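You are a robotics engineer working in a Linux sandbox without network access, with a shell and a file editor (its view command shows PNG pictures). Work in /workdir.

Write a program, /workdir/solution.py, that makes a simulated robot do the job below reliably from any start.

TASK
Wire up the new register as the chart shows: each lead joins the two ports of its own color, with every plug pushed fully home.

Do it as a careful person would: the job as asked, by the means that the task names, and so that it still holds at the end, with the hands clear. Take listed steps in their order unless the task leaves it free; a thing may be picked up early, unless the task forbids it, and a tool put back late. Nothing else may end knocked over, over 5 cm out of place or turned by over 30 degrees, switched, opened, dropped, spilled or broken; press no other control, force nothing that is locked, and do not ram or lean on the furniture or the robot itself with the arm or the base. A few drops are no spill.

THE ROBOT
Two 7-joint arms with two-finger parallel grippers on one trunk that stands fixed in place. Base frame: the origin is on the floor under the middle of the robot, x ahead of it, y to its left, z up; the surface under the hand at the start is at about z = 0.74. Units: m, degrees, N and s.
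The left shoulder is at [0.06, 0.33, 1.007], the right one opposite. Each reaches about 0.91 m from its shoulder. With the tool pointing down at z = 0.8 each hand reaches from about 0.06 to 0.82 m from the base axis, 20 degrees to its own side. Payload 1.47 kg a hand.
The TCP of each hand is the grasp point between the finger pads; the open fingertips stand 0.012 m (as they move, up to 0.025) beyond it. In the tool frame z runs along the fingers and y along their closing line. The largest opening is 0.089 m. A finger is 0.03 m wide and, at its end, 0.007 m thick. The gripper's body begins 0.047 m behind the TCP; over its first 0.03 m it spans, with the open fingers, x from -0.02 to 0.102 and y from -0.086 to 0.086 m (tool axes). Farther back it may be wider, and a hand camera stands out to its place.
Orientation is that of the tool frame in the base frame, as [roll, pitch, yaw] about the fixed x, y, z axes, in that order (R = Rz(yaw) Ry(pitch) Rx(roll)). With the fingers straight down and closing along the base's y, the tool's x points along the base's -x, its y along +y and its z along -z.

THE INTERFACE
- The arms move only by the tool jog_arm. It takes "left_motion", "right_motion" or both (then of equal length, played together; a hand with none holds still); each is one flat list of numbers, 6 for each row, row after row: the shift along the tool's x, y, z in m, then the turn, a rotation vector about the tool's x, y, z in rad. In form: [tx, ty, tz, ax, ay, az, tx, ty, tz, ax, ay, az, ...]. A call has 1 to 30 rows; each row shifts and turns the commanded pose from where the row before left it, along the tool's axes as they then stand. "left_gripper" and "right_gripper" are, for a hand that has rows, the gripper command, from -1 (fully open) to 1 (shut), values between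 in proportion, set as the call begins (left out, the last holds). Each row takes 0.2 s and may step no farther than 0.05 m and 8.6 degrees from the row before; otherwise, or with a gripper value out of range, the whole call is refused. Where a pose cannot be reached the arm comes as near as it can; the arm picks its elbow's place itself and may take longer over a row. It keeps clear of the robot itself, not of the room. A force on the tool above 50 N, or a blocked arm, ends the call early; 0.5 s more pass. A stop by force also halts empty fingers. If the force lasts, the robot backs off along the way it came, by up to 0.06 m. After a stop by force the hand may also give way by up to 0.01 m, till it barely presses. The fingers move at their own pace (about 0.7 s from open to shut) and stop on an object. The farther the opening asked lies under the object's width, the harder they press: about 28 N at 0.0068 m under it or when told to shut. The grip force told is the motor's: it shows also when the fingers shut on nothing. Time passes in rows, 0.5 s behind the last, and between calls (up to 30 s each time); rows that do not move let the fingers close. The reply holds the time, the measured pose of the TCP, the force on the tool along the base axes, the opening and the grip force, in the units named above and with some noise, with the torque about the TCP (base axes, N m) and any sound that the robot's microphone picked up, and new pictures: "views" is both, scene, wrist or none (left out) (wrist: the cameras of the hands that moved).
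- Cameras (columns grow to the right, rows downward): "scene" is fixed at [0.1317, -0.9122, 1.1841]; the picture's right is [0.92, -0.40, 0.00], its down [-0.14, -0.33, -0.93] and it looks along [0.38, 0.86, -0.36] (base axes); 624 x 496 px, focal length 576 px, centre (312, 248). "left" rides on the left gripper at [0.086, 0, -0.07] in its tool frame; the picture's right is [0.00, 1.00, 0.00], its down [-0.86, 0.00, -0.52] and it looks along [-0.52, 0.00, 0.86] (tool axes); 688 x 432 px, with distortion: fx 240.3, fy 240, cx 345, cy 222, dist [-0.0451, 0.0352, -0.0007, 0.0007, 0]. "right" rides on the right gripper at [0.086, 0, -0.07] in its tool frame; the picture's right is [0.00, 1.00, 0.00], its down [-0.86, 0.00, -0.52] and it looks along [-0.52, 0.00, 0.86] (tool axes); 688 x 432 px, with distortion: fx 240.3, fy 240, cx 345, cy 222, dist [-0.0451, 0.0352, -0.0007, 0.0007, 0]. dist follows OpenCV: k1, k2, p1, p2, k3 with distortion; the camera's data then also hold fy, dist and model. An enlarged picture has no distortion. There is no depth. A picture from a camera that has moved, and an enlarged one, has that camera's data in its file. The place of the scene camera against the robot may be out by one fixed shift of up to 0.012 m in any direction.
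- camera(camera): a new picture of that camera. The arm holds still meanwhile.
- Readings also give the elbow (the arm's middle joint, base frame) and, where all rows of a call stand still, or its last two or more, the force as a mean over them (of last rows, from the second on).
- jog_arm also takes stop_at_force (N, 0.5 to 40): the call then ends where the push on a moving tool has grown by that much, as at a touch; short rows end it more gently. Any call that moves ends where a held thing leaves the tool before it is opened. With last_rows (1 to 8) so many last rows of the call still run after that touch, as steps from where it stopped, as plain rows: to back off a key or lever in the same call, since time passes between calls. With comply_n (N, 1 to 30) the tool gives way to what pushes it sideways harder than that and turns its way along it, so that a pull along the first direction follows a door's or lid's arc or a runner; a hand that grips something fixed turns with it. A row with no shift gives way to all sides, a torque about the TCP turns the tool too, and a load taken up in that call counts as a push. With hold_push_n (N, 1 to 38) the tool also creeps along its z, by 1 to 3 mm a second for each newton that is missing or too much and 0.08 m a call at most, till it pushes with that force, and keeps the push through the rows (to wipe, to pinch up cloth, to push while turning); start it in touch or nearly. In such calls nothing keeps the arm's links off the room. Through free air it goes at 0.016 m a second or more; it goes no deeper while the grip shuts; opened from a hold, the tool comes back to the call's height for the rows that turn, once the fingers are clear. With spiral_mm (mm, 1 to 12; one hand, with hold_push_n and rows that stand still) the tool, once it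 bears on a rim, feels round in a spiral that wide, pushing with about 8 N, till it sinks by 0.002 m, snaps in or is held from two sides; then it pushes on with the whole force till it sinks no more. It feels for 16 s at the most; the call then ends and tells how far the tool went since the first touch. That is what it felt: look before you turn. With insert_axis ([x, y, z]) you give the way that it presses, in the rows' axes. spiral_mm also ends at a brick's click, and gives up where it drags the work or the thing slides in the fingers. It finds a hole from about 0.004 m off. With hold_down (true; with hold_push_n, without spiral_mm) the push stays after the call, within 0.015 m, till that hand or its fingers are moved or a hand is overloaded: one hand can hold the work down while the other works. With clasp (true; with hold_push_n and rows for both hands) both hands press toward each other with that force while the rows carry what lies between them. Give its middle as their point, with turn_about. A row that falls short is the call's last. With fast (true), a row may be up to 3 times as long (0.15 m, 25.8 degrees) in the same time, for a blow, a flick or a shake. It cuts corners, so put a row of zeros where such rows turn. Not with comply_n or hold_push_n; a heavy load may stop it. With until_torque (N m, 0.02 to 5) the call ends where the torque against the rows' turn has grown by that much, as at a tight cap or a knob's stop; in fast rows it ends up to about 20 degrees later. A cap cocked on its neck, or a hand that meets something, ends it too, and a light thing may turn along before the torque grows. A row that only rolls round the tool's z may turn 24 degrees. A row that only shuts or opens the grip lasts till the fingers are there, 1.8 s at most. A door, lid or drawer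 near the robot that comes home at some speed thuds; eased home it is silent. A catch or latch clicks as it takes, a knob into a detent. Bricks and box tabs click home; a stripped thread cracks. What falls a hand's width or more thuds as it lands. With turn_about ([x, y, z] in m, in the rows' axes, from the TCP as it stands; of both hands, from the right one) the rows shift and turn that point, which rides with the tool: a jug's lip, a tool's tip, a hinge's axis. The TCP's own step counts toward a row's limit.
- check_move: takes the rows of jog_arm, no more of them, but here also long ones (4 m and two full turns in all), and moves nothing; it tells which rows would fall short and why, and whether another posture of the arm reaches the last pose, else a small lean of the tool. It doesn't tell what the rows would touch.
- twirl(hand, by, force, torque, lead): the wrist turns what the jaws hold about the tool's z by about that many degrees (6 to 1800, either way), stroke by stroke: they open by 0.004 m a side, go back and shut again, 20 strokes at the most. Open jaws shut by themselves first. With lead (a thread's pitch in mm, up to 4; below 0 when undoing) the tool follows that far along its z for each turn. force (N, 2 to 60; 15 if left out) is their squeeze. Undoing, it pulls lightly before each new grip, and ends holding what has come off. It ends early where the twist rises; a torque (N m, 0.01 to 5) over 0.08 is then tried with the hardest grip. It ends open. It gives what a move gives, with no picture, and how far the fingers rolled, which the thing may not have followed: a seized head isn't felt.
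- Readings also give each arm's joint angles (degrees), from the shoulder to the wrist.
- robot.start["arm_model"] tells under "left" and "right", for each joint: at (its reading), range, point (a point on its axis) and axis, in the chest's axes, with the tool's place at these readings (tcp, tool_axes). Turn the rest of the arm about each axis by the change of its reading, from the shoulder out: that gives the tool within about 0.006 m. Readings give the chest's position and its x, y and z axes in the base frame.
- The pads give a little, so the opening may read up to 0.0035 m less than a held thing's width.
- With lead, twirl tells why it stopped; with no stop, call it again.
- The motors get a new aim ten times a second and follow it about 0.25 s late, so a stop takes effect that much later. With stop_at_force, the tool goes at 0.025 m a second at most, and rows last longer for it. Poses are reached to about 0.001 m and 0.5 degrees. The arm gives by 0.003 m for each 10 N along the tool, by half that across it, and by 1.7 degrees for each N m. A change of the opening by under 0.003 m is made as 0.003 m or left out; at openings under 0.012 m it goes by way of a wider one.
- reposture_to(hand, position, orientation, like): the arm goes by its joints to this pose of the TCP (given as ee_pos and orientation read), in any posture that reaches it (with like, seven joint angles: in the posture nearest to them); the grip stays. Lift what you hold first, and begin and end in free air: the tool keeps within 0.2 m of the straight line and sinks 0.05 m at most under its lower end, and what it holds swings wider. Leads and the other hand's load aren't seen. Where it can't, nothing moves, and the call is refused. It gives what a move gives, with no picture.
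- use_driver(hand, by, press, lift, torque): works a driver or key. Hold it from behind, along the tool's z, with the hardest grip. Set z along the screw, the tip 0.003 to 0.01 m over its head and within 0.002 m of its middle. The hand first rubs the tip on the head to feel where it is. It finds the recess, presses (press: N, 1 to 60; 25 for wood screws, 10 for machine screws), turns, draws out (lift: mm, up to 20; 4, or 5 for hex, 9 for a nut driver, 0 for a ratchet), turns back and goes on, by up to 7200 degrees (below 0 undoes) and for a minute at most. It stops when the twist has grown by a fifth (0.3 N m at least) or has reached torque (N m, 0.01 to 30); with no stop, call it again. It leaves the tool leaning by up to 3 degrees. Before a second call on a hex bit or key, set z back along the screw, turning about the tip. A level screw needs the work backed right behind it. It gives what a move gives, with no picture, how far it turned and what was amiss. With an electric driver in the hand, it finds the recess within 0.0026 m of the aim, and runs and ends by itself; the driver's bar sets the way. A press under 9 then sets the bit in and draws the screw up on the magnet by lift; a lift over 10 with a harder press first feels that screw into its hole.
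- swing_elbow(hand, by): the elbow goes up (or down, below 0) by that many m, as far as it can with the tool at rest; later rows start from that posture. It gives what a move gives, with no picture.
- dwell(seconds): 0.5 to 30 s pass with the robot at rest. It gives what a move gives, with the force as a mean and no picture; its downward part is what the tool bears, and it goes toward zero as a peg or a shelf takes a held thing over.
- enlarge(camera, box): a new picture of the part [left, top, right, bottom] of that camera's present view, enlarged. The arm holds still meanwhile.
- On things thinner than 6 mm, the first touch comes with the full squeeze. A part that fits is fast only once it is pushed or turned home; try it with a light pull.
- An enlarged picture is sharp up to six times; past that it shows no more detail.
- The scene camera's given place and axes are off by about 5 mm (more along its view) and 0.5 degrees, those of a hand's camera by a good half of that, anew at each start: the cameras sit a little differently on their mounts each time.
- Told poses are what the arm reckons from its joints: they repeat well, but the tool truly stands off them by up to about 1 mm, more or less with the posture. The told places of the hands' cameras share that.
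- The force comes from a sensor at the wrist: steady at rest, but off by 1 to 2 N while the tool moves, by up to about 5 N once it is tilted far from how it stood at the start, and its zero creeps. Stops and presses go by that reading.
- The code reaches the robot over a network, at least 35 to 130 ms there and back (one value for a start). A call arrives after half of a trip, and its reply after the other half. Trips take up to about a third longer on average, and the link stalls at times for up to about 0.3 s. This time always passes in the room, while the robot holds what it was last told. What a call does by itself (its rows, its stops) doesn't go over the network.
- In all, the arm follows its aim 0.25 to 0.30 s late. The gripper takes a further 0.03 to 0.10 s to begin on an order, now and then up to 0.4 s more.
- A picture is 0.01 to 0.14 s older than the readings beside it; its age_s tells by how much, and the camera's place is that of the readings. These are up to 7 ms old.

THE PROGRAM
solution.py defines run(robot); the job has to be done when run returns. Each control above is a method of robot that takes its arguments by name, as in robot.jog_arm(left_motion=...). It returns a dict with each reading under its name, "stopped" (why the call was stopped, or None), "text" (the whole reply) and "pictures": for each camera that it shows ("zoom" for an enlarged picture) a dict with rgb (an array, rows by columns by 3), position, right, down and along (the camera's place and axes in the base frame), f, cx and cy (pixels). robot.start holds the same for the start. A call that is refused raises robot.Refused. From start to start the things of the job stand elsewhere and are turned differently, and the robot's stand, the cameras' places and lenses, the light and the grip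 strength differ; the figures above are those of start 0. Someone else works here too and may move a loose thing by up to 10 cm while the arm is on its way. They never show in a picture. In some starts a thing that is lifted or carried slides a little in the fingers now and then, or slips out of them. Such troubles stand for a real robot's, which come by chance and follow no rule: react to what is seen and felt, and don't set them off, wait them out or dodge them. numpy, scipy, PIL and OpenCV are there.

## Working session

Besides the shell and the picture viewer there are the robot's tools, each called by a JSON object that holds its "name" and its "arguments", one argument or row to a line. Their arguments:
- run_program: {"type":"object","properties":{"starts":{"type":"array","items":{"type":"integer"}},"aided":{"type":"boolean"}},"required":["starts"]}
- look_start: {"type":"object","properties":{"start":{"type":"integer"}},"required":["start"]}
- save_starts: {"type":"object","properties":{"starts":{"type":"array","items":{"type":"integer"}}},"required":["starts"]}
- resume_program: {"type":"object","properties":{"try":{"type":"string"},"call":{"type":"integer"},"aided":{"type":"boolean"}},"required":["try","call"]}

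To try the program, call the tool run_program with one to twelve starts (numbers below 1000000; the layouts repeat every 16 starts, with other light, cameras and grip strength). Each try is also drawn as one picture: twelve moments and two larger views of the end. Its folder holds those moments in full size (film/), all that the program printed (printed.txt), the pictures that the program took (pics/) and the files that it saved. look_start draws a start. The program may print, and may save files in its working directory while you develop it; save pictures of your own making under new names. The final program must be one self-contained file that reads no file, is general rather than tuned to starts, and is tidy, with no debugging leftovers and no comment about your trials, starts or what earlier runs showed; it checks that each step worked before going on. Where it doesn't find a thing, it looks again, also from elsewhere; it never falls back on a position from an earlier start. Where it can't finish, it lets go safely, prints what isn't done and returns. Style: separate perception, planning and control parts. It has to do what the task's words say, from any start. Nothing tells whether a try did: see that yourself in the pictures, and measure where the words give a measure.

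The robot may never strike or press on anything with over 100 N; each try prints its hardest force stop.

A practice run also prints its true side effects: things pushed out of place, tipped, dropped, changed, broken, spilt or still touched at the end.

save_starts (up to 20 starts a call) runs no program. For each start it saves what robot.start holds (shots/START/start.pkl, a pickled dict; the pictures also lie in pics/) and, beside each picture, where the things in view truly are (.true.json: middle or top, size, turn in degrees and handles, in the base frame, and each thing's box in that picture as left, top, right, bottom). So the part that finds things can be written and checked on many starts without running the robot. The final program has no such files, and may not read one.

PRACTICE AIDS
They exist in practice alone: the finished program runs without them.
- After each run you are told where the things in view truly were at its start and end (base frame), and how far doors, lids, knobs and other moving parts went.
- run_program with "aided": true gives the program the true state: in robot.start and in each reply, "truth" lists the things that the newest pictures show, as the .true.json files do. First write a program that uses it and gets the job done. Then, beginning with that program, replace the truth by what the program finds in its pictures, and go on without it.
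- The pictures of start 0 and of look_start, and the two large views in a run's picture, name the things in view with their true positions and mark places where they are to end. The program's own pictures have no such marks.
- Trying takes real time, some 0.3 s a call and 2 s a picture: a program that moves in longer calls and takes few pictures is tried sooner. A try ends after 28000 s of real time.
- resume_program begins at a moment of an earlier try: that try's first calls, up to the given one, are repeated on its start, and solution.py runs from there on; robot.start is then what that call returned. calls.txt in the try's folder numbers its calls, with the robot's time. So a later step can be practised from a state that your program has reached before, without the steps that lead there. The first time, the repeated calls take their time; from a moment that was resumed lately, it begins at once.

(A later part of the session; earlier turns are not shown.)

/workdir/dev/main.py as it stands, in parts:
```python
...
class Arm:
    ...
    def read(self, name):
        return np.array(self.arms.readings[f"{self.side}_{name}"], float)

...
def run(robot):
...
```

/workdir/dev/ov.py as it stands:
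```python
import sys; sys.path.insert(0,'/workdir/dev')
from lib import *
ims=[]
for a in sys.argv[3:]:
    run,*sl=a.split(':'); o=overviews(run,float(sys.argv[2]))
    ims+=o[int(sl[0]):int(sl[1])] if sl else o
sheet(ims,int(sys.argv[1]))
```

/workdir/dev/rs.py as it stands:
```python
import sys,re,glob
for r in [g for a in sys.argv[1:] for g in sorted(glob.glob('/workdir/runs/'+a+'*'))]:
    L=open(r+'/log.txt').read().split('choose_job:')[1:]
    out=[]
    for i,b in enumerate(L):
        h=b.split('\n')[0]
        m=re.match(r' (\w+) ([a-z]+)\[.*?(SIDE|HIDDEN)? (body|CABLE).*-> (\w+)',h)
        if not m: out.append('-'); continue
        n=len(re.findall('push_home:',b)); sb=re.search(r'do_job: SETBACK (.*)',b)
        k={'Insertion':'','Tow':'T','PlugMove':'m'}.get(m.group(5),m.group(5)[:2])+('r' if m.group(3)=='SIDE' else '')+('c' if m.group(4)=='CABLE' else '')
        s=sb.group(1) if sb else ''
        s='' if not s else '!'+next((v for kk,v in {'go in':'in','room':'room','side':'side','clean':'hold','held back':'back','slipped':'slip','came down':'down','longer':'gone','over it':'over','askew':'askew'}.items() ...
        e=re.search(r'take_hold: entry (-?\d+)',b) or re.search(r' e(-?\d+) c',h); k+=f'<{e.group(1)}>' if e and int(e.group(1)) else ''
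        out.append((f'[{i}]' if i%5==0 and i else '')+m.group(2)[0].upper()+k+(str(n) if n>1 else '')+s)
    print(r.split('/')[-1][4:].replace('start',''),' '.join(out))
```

```bash
cd /workdir; mkdir -p old/src_v12; cp src/*.py old/src_v12/; python dev/rs.py 034; python dev/ov.py 4 0.37 034_start124:4:32
```

```text
113 Y W R G Bmc [5]BT B<20>!in Bmc B Omc [10]OT Omc O<-20> W Gmc [15]Y<-20> R G
114 Y<-30> G R W BT [5]B OT<-20> Omc O W<-20> [10]R Y<70> G!in G
116 Y<-20> W<-50> R6!in G R<-30>6!in [5]R3 BT Bmc!room Bmc!room Bmc!room [10]OT<-20> Omc!down Omc O Bmc [15]Bmc Bmc B<40> W R [20]Ymc Y<20> G
117 R G W Y BT [5]B OT<-20> Omc O W [10]Y R G
118 Y W R G Bm [5]BT B OT O<40> Y [10]G W<-20>!back W<20> R
122 Y<20> G R W Bm [5]BT B OT<40>!back OT<40> O [10]Y G W<20>!back W<30> R
123 Y W R G BT [5]Bmc B<60>!hold B<60>!hold Bmc B<80>!hold [10]Bmc Bmc B<20> OT<-20> Omc [15]O<20> Y Gmc G W<-40> [20]R
124 Y R W G<30> BT [5]B<50>!in B<-40> OT<60> O<30>!hold O [10]G!back W<60> Y R Gmc!back [15]G<-20>!side Gmr<-20> G<-40>!side G<-50>!side Gmc [20]G!side Gmr<20> G<20>2!in G!side Gmr [25]G!side Gmr<-20> G!side Gmr G!side [30]Gmr G!side
125 Y R<-20> G W BT [5]Bmc B<40>!gone Bmc!back B<30>!side B<20>2!in [10]OT Omc O B<40>3!in B<30>2!in [15]Bmc!gone Bmc!down Bmc!down Bm<20> Bmc!down [20]Bmc!down Bm<20> B5!in B!gone B!gone [25]Bmc B6!in B!gone Bmc!gone B!gone [30]Y Gmc
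126 R Y G W BT [5]B<20> OT O W R [10]G Y<20>
```

View /tmp/a.png

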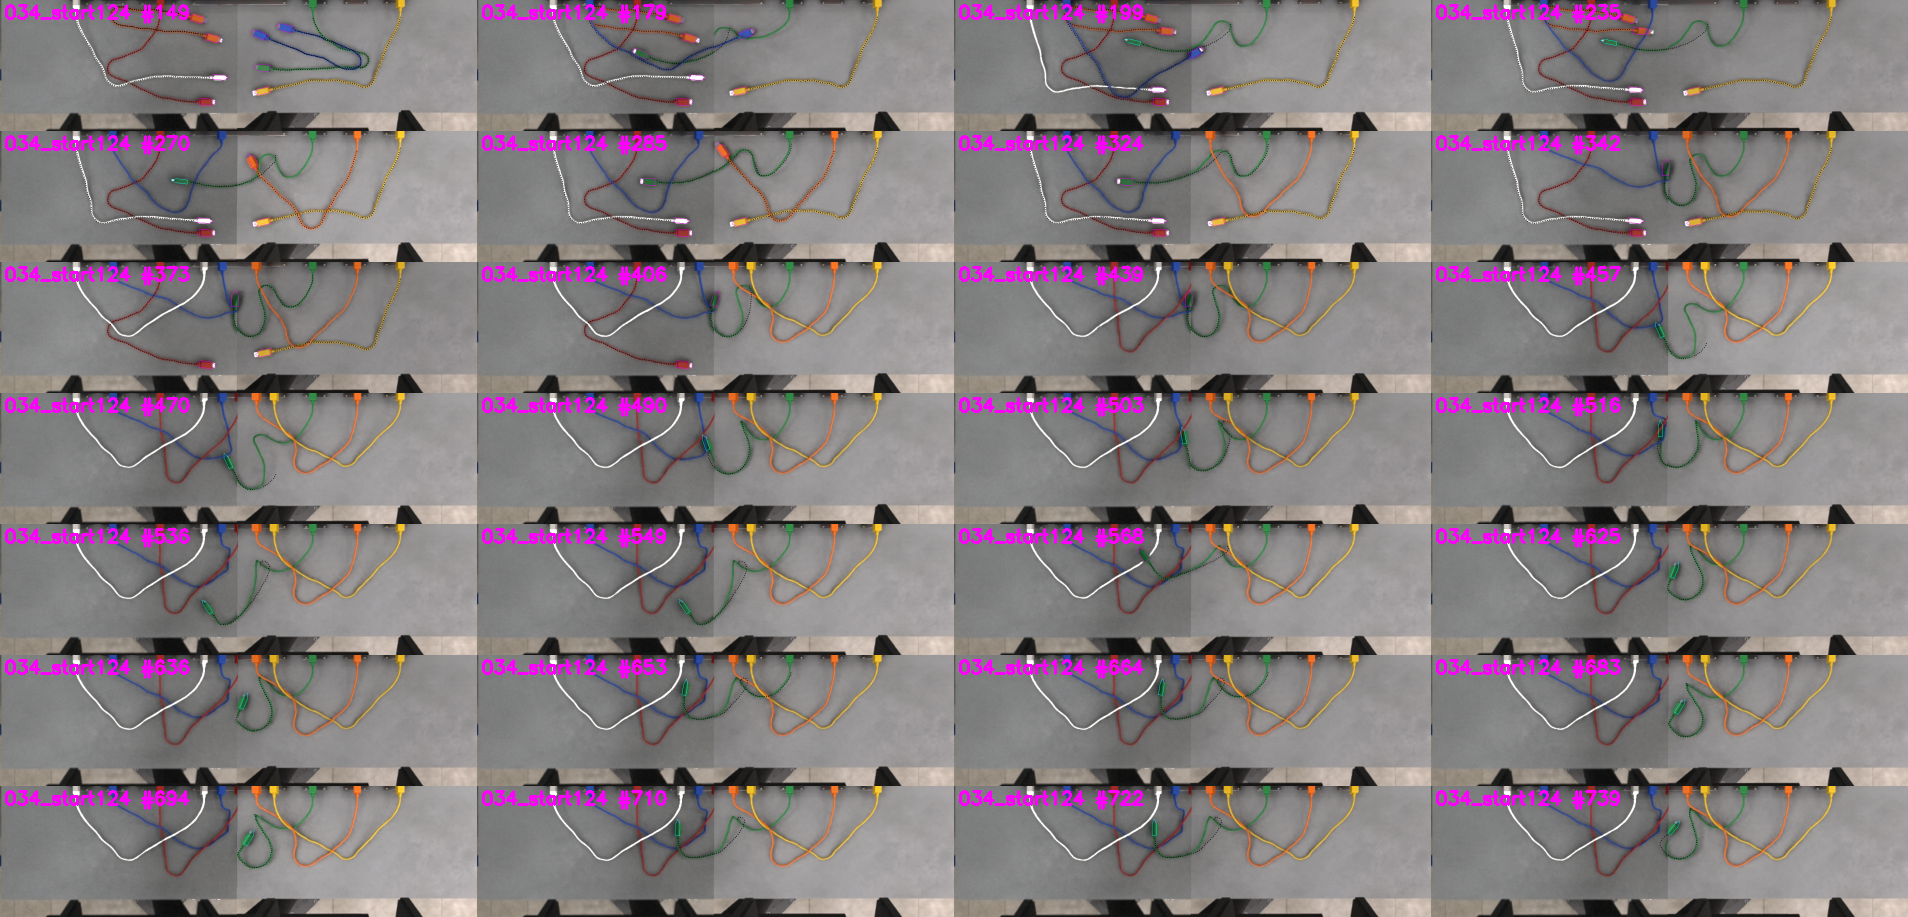

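```bash
cd /workdir; python dev/ov.py 4 0.37 034_start125:4:32
```

```text
(no output)
```

View /tmp/a.png

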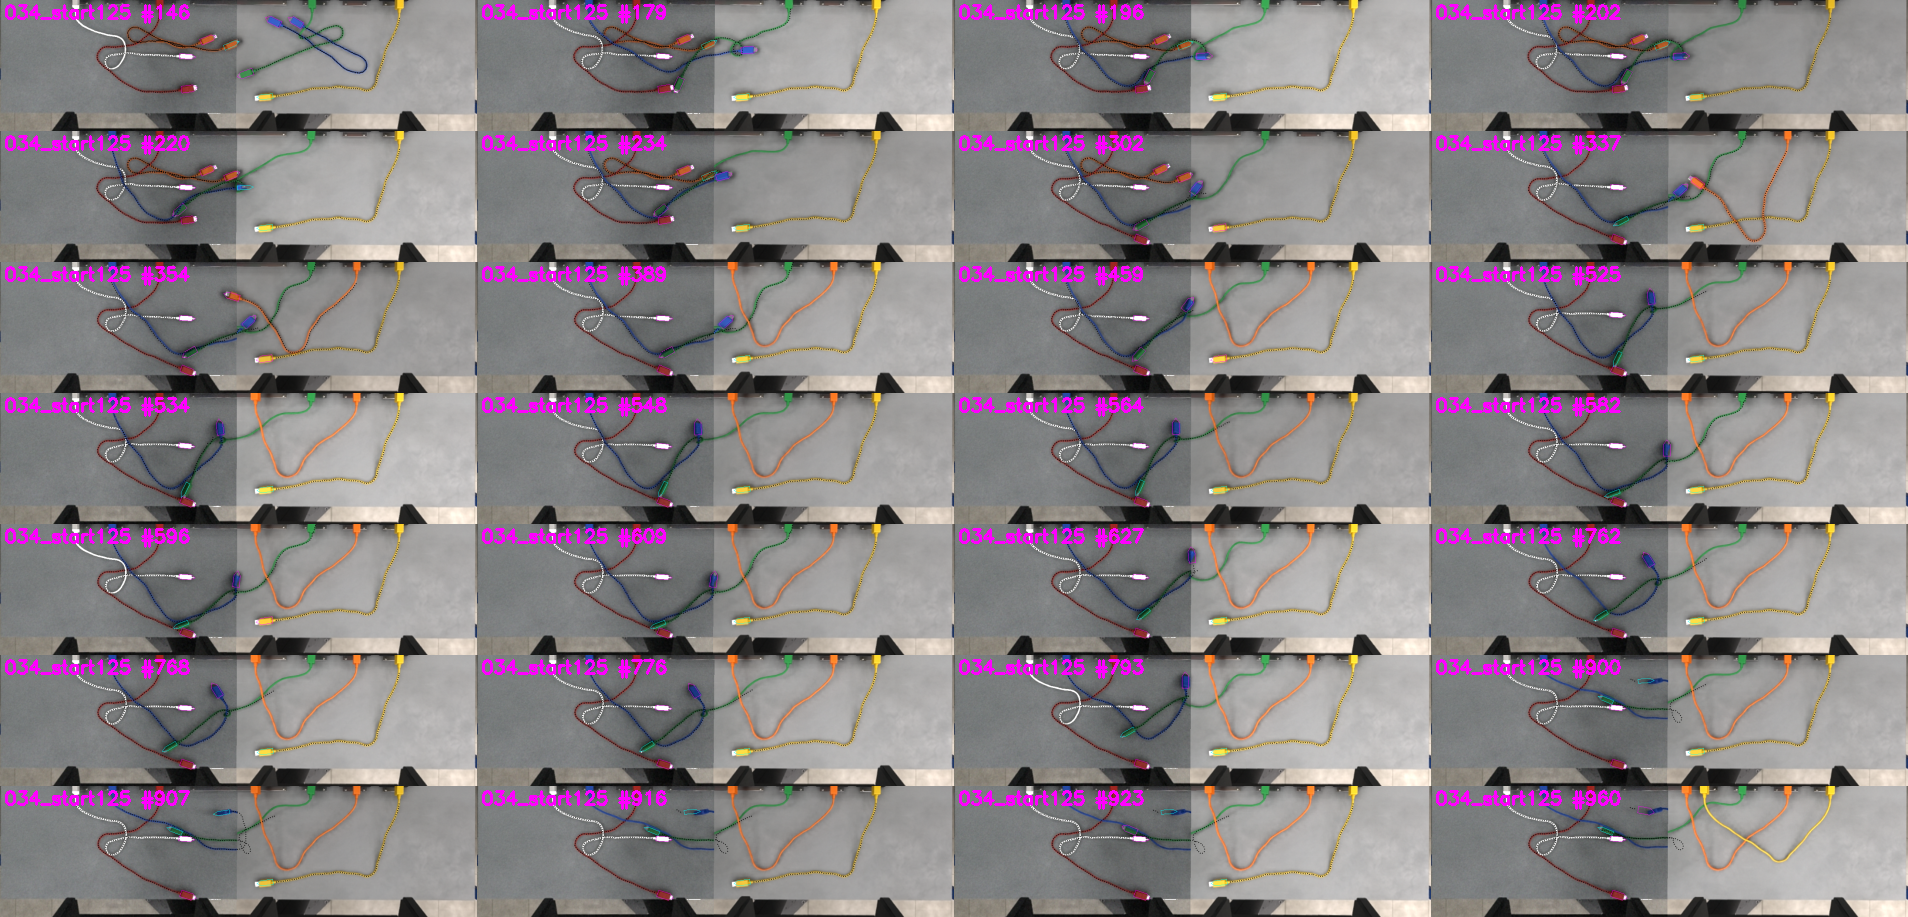

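```bash
cd /workdir; cat /tmp/f1.py; for r in runs/034* runs/032*; do python - $r <<'E'
import sys,re
r=sys.argv[1]
for i,b in enumerate(open(r+'/log.txt').read().split('choose_job:')[1:]):
    if 'did not go in' in b or b.count('push_home')>1: print(r[5:],i,re.findall('held_truth: (.*)',b)[0], [x[:34] for x in re.findall(r'push_home: (.*) \(',b)][:3], re.findall(r'measure_held_plug: (.*?)[\]\(]',b)[:3])
E
done
```

```text
import sys; sys.path.insert(0,'/workdir/dev')
from lib import *
# hover and held pictures of failed insertions
ims=[]
for run in sys.argv[1:]:
    L=open(f'/workdir/runs/{run}/log.txt').read().split('choose_job')
    for b in L:
        if 'did not go in' in b:
            ns=[int(x) for x in re.findall(r'#(\d+) enlarge',b)]; k=b.count('look_at_grip')
            print(run,ns[k-1],b.split('\n')[0][:50],re.search(r'take_hold: w (\S+) z (\S+)',b).groups(),re.findall(r'measure_held_plug: (None|\[\S+)',b),[t for t in re.findall(r'push_home: False \w+ tip \[(\S+),',b)])
            for n in (ns[k-1],ns[k]):
                im=pic(run,n)['rgb']; h,w=im.shape[:2]; c=im[:,w//2-150:w//2+150]
                ims.append(label(np.ascontiguousarray(cv2.resize(c,(240,346))),f'{run[-2:]} #{n}'))
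sheet(ims,8)
034_start113 6 [([0.446, -0.177, 0.746], 90, [0.74, 0.751])] ['False blue tip [12.0, -0.2, -0.7]'] ['None ']
034_start114 12 [([0.466, -0.13, 0.746], 90, [0.74, 0.751])] ['False green tip [13.1, 0.3, -0.8]'] ['[0.5, 0.2, 0.0']
034_start116 2 [([0.342, 0.145, 0.747], 88, [0.74, 0.753])] ['False red tip [0.3, -1.4, 0.8]', 'False red tip [-0.2, -0.2, 1.5]', 'False red tip [-0.3, -0.8, 0.9]'] ['[0.1, -0.5, 0.0', '[-0.5, -0.4, 0.0', '[-0.6, -0.3, 0.0']
034_start116 4 [([0.414, 0.167, 0.75], 88, [0.743, 0.756])] ['False red tip [4.6, 0.1, 0.5]', 'False red tip [3.9, 0.3, 1.7]', 'False red tip [4.4, 0.8, 1.1]'] ['[3.2, -0.3, -0.0', '[2.2, -0.8, 0.0', '[2.7, -0.4, 0.0']
034_start116 5 [([0.369, 0.072, 0.746], 90, [0.74, 0.752])] ['False red tip [0.1, -0.1, 0.9]', 'False red tip [0.6, -0.1, 0.9]', 'True red tip [9.3, 0.9, 1.0]'] ['[-1.6, -0.6, 0.0', '[-1.0, -0.4, -0.0', '[-1.1, -0.4, 0.0']
034_start124 5 [([0.454, -0.172, 0.746], 90, [0.74, 0.751])] [] ['[-8.3, -0.1, 0.0']
034_start124 22 [([0.462, 0.037, 0.762], 59, [0.74, 0.785])] ['False green tip [9.6, -0.6, 1.6]', 'False green tip [14.6, -0.2, -0.5]'] ['[-5.3, 0.3, 0.0', 'None ']
034_start125 9 [([0.423, -0.02, 0.749], 83, [0.74, 0.758])] ['False blue tip [6.5, 0.7, -0.8]', 'False blue tip [6.3, 0.4, -1.8]'] ['[-7.3, -0.0, 0.0', '[-7.2, -0.1, 0.0', '[-7.7, 0.1, 0.0']
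034_start125 13 [([0.381, -0.028, 0.749], 78, [0.738, 0.759])] ['False blue tip [4.0, -0.0, 0.5]', 'False blue tip [3.8, 0.0, -0.9]', 'False blue tip [11.9, 0.0, 3.5]'] ['[-4.5, 0.2, 0.0', '[-4.7, -0.1, 0.0', '[3.3, -0.4, -0.0']
034_start125 14 [([0.431, 0.01, 0.748], 79, [0.738, 0.759])] ['False blue tip [4.2, -0.1, 0.5]', 'False blue tip [15.8, -0.2, -1.9]'] ['[1.0, 0.2, 0.0', '[1.3, 0.0, 0.0']
034_start125 22 [([0.461, 0.007, 0.751], 70, [0.737, 0.765])] ['False blue tip [4.3, -0.2, 1.8]', 'False blue tip [4.8, -0.4, -0.3]', 'False blue tip [2.9, 0.8, 1.5]'] ['[0.7, 0.2, 0.0', '[1.8, -0.2, 0.0', '[1.7, -0.0, 0.0']
034_start125 26 [([0.476, 0.025, 0.751], 67, [0.737, 0.766])] ['False blue tip [5.2, 0.0, 2.8]', 'False blue tip [3.9, -0.1, 0.8]', 'False blue tip [3.0, 0.2, 0.9]'] ['[0.5, 0.1, 0.0', '[-0.1, 0.0, 0.0', '[0.3, -0.2, 0.0']
032_start64 9 [([0.492, -0.013, 0.749], 82, [0.738, 0.76])] ['False orange tip [17.6, 0.5, -0.2]'] ['[-0.9, 0.4, 0.0']
032_start65 8 [([0.443, -0.174, 0.746], 90, [0.74, 0.751])] [] ['[-7.8, -0.0, 0.0']
```

```bash
cd /workdir; cat > dev/rl.py <<'E'
import sys,re
for a in sys.argv[1:]:
    run,i,*n=a.split(':'); b=open(f'/workdir/runs/{run.replace("_","_start")}/log.txt').read().split('choose_job:')[1:][int(i)]
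    L=[re.sub(r" q\[.*?\]|\(\d+\.\ds\)| t\d+\.\d|'stop_at_force': |ped in row.*hand\)|the force on the tool |; the comm.*|np.float64","",l).strip()[:125] for l in b.split('look_over_table')[0].split('do_job')[0].split('\n') if ' enlarge' not in l]
    print('==',a); print('\n'.join(L[int(n[0]):int(n[1])] if n else L))
E
python dev/rl.py 034_124:5:6:16 034_113:6:6:16 034_124:10:5:14 034_118:11:6:14 034_122:7:6:14 034_114:12:5:32
```

```text
== 034_124:5:6:16
#186 jog1 R [454.5, -174.1, 771.0] [179.7, 4.9, 113.9] F[0.2, -0.3, -0.2] w23.2 {4.0}
#187 jog2 R [454.4, -174.2, 771.0] [179.7, 4.9, 113.9] F[-0.1, -0.4, 0.0] w18.0 {'right_gripper': 1.0}
take_hold: entry 50 w 0.018 z 0.771 [-4.8, -0.0, 26.0] [180.0, -5.0, 180.0]
held_truth: [([0.454, -0.172, 0.746], 90, [0.74, 0.751])]
#189 jog5 R [484.7, -242.6, 836.2] [179.7, 4.9, 113.9] F[-0.1, 0.3, -0.3] w18.0 {6.0}
#190 jog14 R [488.0, -33.8, 800.1] [-179.9, 4.8, 179.9] F[-0.2, -0.1, -0.3] w18.0 {6.0}
measure_held_plug: [-8.3, -0.1, 0.0] [0.0, 0.0, 0.0]
measure_port: [0.6, -0.4, 0.0] [0.0, 0.0, 0.0] at [550.4, -34.0, 775.7] [0.0, 0.0, -0.1]
#192 jog3 R [403.1, -114.1, 830.2] [-179.9, 4.9, 179.8] F[-0.4, -0.1, -0.3] w18.0 {6.0}
#193 jog2 R [403.7, -113.4, 771.6] [-179.9, 4.9, 179.9] F[-0.5, 0.6, 1.4] w18.0 {4.0}
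== 034_113:6:6:16
#203 jog1 R [449.5, -184.1, 770.8] [179.8, 4.7, 115.5] F[0.0, -0.7, 0.8] w22.6 {4.0}
#204 jog2 R [449.4, -184.1, 770.8] [179.8, 4.6, 115.4] F[0.1, -0.4, 1.2] w17.9 {'right_gripper': 1.0}
take_hold: entry 20 w 0.0179 z 0.7708 [-4.2, 0.0, 25.7] [-180.0, -5.0, -180.0]
held_truth: [([0.446, -0.177, 0.746], 90, [0.74, 0.751])]
#206 jog5 R [468.2, -224.4, 836.3] [179.8, 4.7, 115.4] F[0.1, -0.6, 0.0] w17.9 {6.0}
#207 jog14 R [541.1, -39.7, 800.8] [180.0, 5.1, -179.7] F[0.0, -0.4, 0.4] w17.9 {6.0}
measure_held_plug: None
measure_port: [1.7, 5.3, 0.0] [0.0, 0.0, 0.0] at [602.8, -33.9, 775.7] [0.0, 0.0, 0.3]
#209 jog1 R [564.5, -34.3, 801.4] [180.0, 5.1, -179.8] F[-0.1, -0.2, 0.4] w17.9 {4.0}
#210 jog1 R [568.2, -33.5, 802.3] [180.0, 5.1, -179.7] F[-0.2, -0.3, 0.4] w17.9 {4.0}
== 034_124:10:5:14
#330 jog2 L [412.6, 74.3, 766.9] [-179.7, 5.2, -94.1] F[-0.1, 0.1, -0.1] w18.0 {'left_gripper': 1.0}
take_hold: entry 0 w 0.018 z 0.7669 [-5.6, 0.0, 22.0] [180.0, -5.0, 180.0]
held_truth: [([0.413, 0.08, 0.746], 90, [0.74, 0.751])]
#332 jog2 L [412.1, 74.3, 830.9] [-179.7, 5.2, -94.1] F[-0.1, 0.0, -0.3] w18.0 {6.0}
#333 jog19 L [449.0, -103.9, 830.2] [179.7, 5.2, -174.0] F[1.4, 2.2, -0.8] w18.0 {6.0}  stop: changed by as much as was asked
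#334 jog4 L [452.6, -111.8, 828.8] [179.6, 5.2, -179.3] F[1.8, 4.0, -0.9] w18.0 {6.0}  stop: changed by as much as was asked
#335 jog1 L [444.9, -109.8, 829.4] [179.4, 5.4, -179.1] F[4.5, 5.9, -1.8] w18.0 {6.0}
#336 jog2 L [447.4, -110.0, 780.9] [179.3, 5.6, -179.2] F[1.5, 2.9, 0.6] w18.0 {4.0}  stop: changed by as much as was asked
#337 jog2 L [445.8, -111.3, 780.0] [179.3, 5.6, -179.2] F[-0.1, 0.0, -0.1] w28.1 {'left_gripper': 0.371}
== 034_118:11:6:14
#376 jog1 R [528.4, 112.8, 767.1] [179.9, 5.0, 110.9] F[-0.6, 0.0, -0.3] w22.8 {4.0}
#377 jog2 R [528.3, 112.8, 767.2] [-179.6, 4.9, 110.9] F[-0.5, -0.1, 0.2] w13.2 {'right_gripper': 1.0}
take_hold: entry -20 w 0.0132 z 0.7672 [-6.1, 0.0, 21.3] [180.0, -5.0, 180.0]
held_truth: [([0.531, 0.106, 0.747], 90, [0.74, 0.753])]
#379 jog5 R [512.6, 154.1, 832.1] [-179.6, 4.9, 110.9] F[-0.4, 0.1, -0.5] w13.2 {6.0}
#380 jog18 R [513.5, 154.2, 894.9] [-179.9, 4.9, 111.3] F[2.8, 1.5, -2.4] w13.2 {6.0}  stop: changed by as much as was asked
#381 jog1 R [537.0, 133.2, 894.4] [-179.7, 4.9, 111.4] F[-0.2, 0.2, -0.7] w12.8 {6.0}
#382 jog3 R [536.9, 133.7, 770.9] [-179.7, 4.9, 111.4] F[-0.3, -0.1, -0.1] w12.8 {4.0}
== 034_122:7:6:14
#221 jog1 R [574.4, -51.1, 768.2] [-179.8, 12.9, 96.7] F[-0.6, -0.2, -0.1] w26.5 {4.0}
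#222 jog2 R [574.3, -51.3, 768.2] [-179.8, 12.9, 96.7] F[-0.7, -0.4, 0.1] w16.9 {'right_gripper': 1.0}
take_hold: entry 40 w 0.0169 z 0.7682 [-5.6, 0.0, 23.0] [180.0, -13.0, 180.0]
held_truth: [([0.575, -0.063, 0.747], 90, [0.74, 0.754])]
#224 jog5 R [581.5, -116.5, 801.6] [-179.5, 12.7, 96.8] F[-3.1, 0.0, 0.0] w16.9 {6.0}  stop: changed by as much as was asked
#225 jog1 R [582.2, -115.5, 832.7] [180.0, 12.9, 96.7] F[-1.0, -0.5, -0.7] w16.9 {6.0}
#226 jog28 R [526.2, -159.7, 856.7] [179.6, 12.8, 99.4] F[3.3, 2.7, -3.7] w16.9 {12.0}  stop: changed by as much as was asked
#227 jog1 R [520.1, -159.1, 855.9] [179.2, 12.6, 99.5] F[4.1, 3.5, -4.3] w16.9 {6.0}  stop: changed by as much as was asked
== 034_114:12:5:32
#392 jog2 L [465.9, -135.3, 766.6] [-180.0, 5.0, -96.2] F[-0.2, 0.4, 0.1] w17.9 {'left_gripper': 1.0}
take_hold: entry 0 w 0.0179 z 0.7666 [-4.9, -0.0, 21.6] [180.0, -5.0, 180.0]
held_truth: [([0.466, -0.13, 0.746], 90, [0.74, 0.751])]
#394 jog2 L [466.1, -135.0, 831.7] [-179.9, 5.0, -96.2] F[0.1, 0.1, -0.7] w17.9 {6.0}
#395 jog25 L [587.7, -73.0, 796.9] [180.0, 5.1, -179.9] F[0.5, 0.5, -0.6] w17.9 {6.0}
measure_held_plug: [0.5, 0.2, 0.0] [0.0, 0.0, 0.0]
measure_port: [4.0, 0.8, 0.0] [0.0, 0.0, 0.0] at [652.3, -72.1, 775.7] [0.0, 0.0, -0.1]
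#397 jog1 L [612.5, -71.7, 797.8] [-180.0, 5.0, 179.6] F[0.6, 0.6, -0.8] w17.9 {4.0}
#398 jog1 L [617.3, -72.7, 798.1] [180.0, 5.0, -179.9] F[0.1, 0.3, -0.7] w17.9 {4.0}
#399 jog1 L [619.1, -71.8, 798.4] [180.0, 5.0, -179.9] F[0.3, 0.4, -0.6] w17.9
#400 jog1 L [619.6, -72.7, 797.8] [180.0, 4.9, -179.9] F[-1.2, 0.1, -1.0] w17.9
#401 jog1 L [620.5, -72.1, 796.3] [179.9, 4.6, 179.5] F[-2.9, 0.2, -2.7] w17.9
#402 jog1 L [621.3, -72.4, 796.1] [179.8, 4.7, 179.9] F[-5.8, 1.8, -2.5] w17.9
#403 jog1 L [621.7, -72.4, 796.1] [179.9, 4.7, 179.8] F[-9.2, 2.7, -0.1] w17.9
#404 jog1 L [622.0, -72.3, 796.3] [179.7, 4.5, 179.8] F[-12.6, 4.7, 0.1] w17.9
#405 jog1 L [622.0, -72.2, 796.1] [179.9, 4.8, 179.7] F[-16.7, 6.2, 2.3] w17.9
#406 jog1 L [623.2, -72.1, 796.2] [179.9, 4.7, 179.6] F[-16.5, 4.0, 0.8] w17.9
#407 jog1 L [623.3, -72.2, 796.2] [180.0, 4.6, 179.8] F[-20.7, 5.8, 2.1] w17.9
#408 jog1 L [623.7, -72.2, 796.2] [-180.0, 4.7, 179.9] F[-23.0, 5.8, 2.7] w17.9
#409 jog1 L [623.9, -72.1, 796.4] [180.0, 4.5, 179.8] F[-26.8, 6.6, 2.2] w17.9
#410 jog1 L [624.6, -72.2, 796.4] [179.9, 4.3, 179.8] F[-30.4, 8.7, 4.2] w17.9
#411 jog1 L [624.5, -72.2, 796.3] [180.0, 4.5, 179.7] F[-30.7, 6.5, 2.2] w17.9
#412 jog1 L [624.5, -72.2, 796.1] [180.0, 5.0, 179.6] F[-33.7, 8.1, 3.1] w17.9
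#413 jog1 L [624.7, -72.2, 796.2] [180.0, 4.7, 179.7] F[-35.9, 5.8, 2.2] w17.9
#414 jog1 L [625.9, -72.1, 796.0] [-179.8, 4.6, 179.7] F[-36.7, 5.4, 2.2] w17.9
#415 jog1 L [627.3, -72.0, 795.7] [-179.8, 4.5, 179.7] F[-36.7, 5.0, 1.4] w17.9
#416 jog1 L [629.2, -72.3, 795.8] [179.8, 4.7, 179.9] F[-36.7, 4.2, 0.0] w17.9
```

```bash
cd /workdir; ls; wc -l src/*.py; cat src/00_head.py; cat dev/build.sh
```

```text
dev
old
pics
runs
shots
solution.py
src
start0
  194 src/00_head.py
  136 src/10_camera.py
  143 src/20_ports.py
  351 src/30_plugs.py
  630 src/40_plan.py
  450 src/50_control.py
 1904 total
"""Wires up the register: each lead is plugged into the two ports of its own colour.

The hand cameras are first calibrated on the robot's own fingertips and the row of ports is
surveyed. Then, plug by plug: look at the table, choose a plug, a port and a hand, pick the plug
up from above, line it up with the port in one enlarged picture and push it in till it snaps.
A plug that is covered, out of reach or badly turned is first moved to a better place.

Frames: a plug's x runs toward its tip, from the middle of its body; a port's x runs into the
device, from the middle of the hole; z is up in both. Units are m, degrees and N.
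"""

import functools
import heapq
import itertools
from collections import Counter
from dataclasses import dataclass, field, replace

import cv2
import numpy as np
from scipy import ndimage
from scipy.spatial.transform import Rotation

# ----------------------------------------------------------------------------
# The things of the job and the hand
# ----------------------------------------------------------------------------


@dataclass(frozen=True)
class Shape:
    """A kind of plug: its body's section, its metal tip's length and the rim of its port."""
    width: float
    height: float
    tip: float
    rim: tuple
    is_round: bool = False


FLAT = Shape(0.018, 0.011, 0.009, (0.0146, 0.0071))
SQUARE = Shape(0.017, 0.014, 0.013, (0.0142, 0.0104))
BARREL = Shape(0.013, 0.013, 0.0095, (0.0066, 0.0066), is_round=True)
SHAPES = {"red": FLAT, "green": FLAT, "blue": FLAT, "orange": SQUARE, "yellow": SQUARE, "white": BARREL}
HUES = {"red": (-20, 12), "orange": (12, 35), "yellow": (35, 70), "green": (95, 175), "blue": (195, 255)}

HALF_BODY = 0.016           # half the length of a plug's body
BODY_ROUNDING = 0.002
COLLAR = 0.010              # the strain relief behind the body
CABLE = 0.004               # diameter
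LEAD_LENGTH = 0.47
LEG_LENGTH = 0.24           # of a folded lead, from its bend to its plugs
PATCH = (0.034, 0.026)      # the coloured field round a port

TABLE_Z = 0.74
PORT_Z = TABLE_Z + 0.0357
TABLE_DEPTH = 0.31          # from the devices' fronts to the table's edge
TABLE_HALF_LENGTH = 0.65
DEVICE_STEPS = ((0.0, 0.106), (0.032, 0.17), (0.12, 0.35))  # how far back the devices get how high

SIDES = ("left", "right")
OUTWARD = {"left": 1, "right": -1}
FULL_OPENING = 0.089
FINGER_END = 0.025          # beyond the TCP, with the fingers nearly shut
FINGER_HALF_WIDTH = 0.015
FINGER_THICKNESS = 0.008
SHOULDERS = {side: np.array([0.06, 0.33 * OUTWARD[side], 1.007]) for side in SIDES}
CAMERA_PLACE = np.array([0.086, 0.0, -0.07])
X, Y, Z = np.eye(3)

# ----------------------------------------------------------------------------
# Geometry
# ----------------------------------------------------------------------------


def unit(vector):
    return np.asarray(vector, float) / np.linalg.norm(vector)


def turn(axis, degrees):
    return Rotation.from_euler(axis, degrees, degrees=True).as_matrix()


def wrap(degrees):
    return (degrees + 180) % 360 - 180


def azimuth(vector):
    return np.degrees(np.arctan2(vector[..., 1], vector[..., 0]))


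def ramp(values, low, high):
    return np.clip((values - low) / (high - low), 0, 1)


def grid(xs, ys, z=0.0):
    """The points of a grid, shaped (len(xs), len(ys), 3)."""
    x, y = np.meshgrid(xs, ys, indexing="ij")
    return np.stack([x, y, np.full(x.shape, float(z))], -1)


@dataclass
class Pose:
    p: np.ndarray
    R: np.ndarray = field(default_factory=lambda: np.eye(3))

    def apply(self, points):
        return np.asarray(points, float) @ self.R.T + self.p

    def local(self, points):
        return (np.asarray(points, float) - self.p) @ self.R

    def __matmul__(self, other):
        return Pose(self.apply(other.p), self.R @ other.R)

    def inverse(self):
        return Pose(-self.p @ self.R, self.R.T)

    def moved(self, shift):
        return Pose(self.p + shift, self.R)

    def ahead(self, distance):
        return self.moved(distance * self.R[:, 0])

    def at_height(self, z):
        return self.moved((z - self.p[2]) * Z)

    def turn_to(self, other):
        """The rotation vector, in this pose's axes, that leads to the other's orientation."""
        return Rotation.from_matrix(self.R.T @ other.R).as_rotvec()

    def gap_to(self, other):
        """Distance and angle to another pose."""
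        return np.linalg.norm(other.p - self.p), np.degrees(np.linalg.norm(self.turn_to(other)))

    def turned(self, degrees, pivot=None):
        """This pose, turned about the vertical through itself or through a pivot."""
        R = turn("z", degrees)
        return Pose(self.p if pivot is None else pivot + R @ (self.p - pivot), R @ self.R)

    def toward(self, other, share):
        """The pose this share of the way to another."""
        return Pose(self.p + share * (other.p - self.p), self.R @ Rotation.from_rotvec(share * self.turn_to(other)).as_matrix())

    @property
    def yaw(self):
        return azimuth(self.R[:, 0])


def subdivide(path, step, angle):
    """The path with poses put in between, none farther from the last than this step and angle."""
    poses = [path[0]]
    for start, end in zip(path, path[1:]):
        distance, degrees = start.gap_to(end)
        count = int(max(1, np.ceil(distance / step), np.ceil(degrees / angle)))
        poses += [start.toward(end, number / count) for number in range(1, count + 1)]
    return poses


@dataclass(eq=False)
class Port:
    colour: str
    pose: Pose
    filled: bool = False

    @property
    def seat(self):
        """The pose of a plug that is fully home."""
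        return self.pose.ahead(-HALF_BODY)


@dataclass(eq=False)
class Plug:
    """A plug that lies on the table. `cable` follows its cable from the collar on, as far as it shows.

    Of a hidden plug only the cable shows, and its pose is a guess.
    """
    colour: str
    pose: Pose
    on_side: bool = False
    table: "TableMap" = None
    cable: np.ndarray = None
    is_hidden: bool = False

    @property
    def section(self):
        """Width and height as it lies."""
        shape = SHAPES[self.colour]
        return (shape.height, shape.width) if self.on_side else (shape.width, shape.height)


class Setback(Exception):
    """A step did not work; the plug is laid down and the table is looked at anew."""


class LiesOnItsSide(Setback):
    """The plug has to be rolled over before it can go into its port."""
#!/bin/bash
# build.sh [clean] [extra file]
cd /workdir
if [ "$1" = clean ]; then cat src/*.py > solution.py; else cat src/*.py dev/debug.py $1 > solution.py; fi
python -c "import solution" && rm -rf __pycache__ && wc -l solution.py
```

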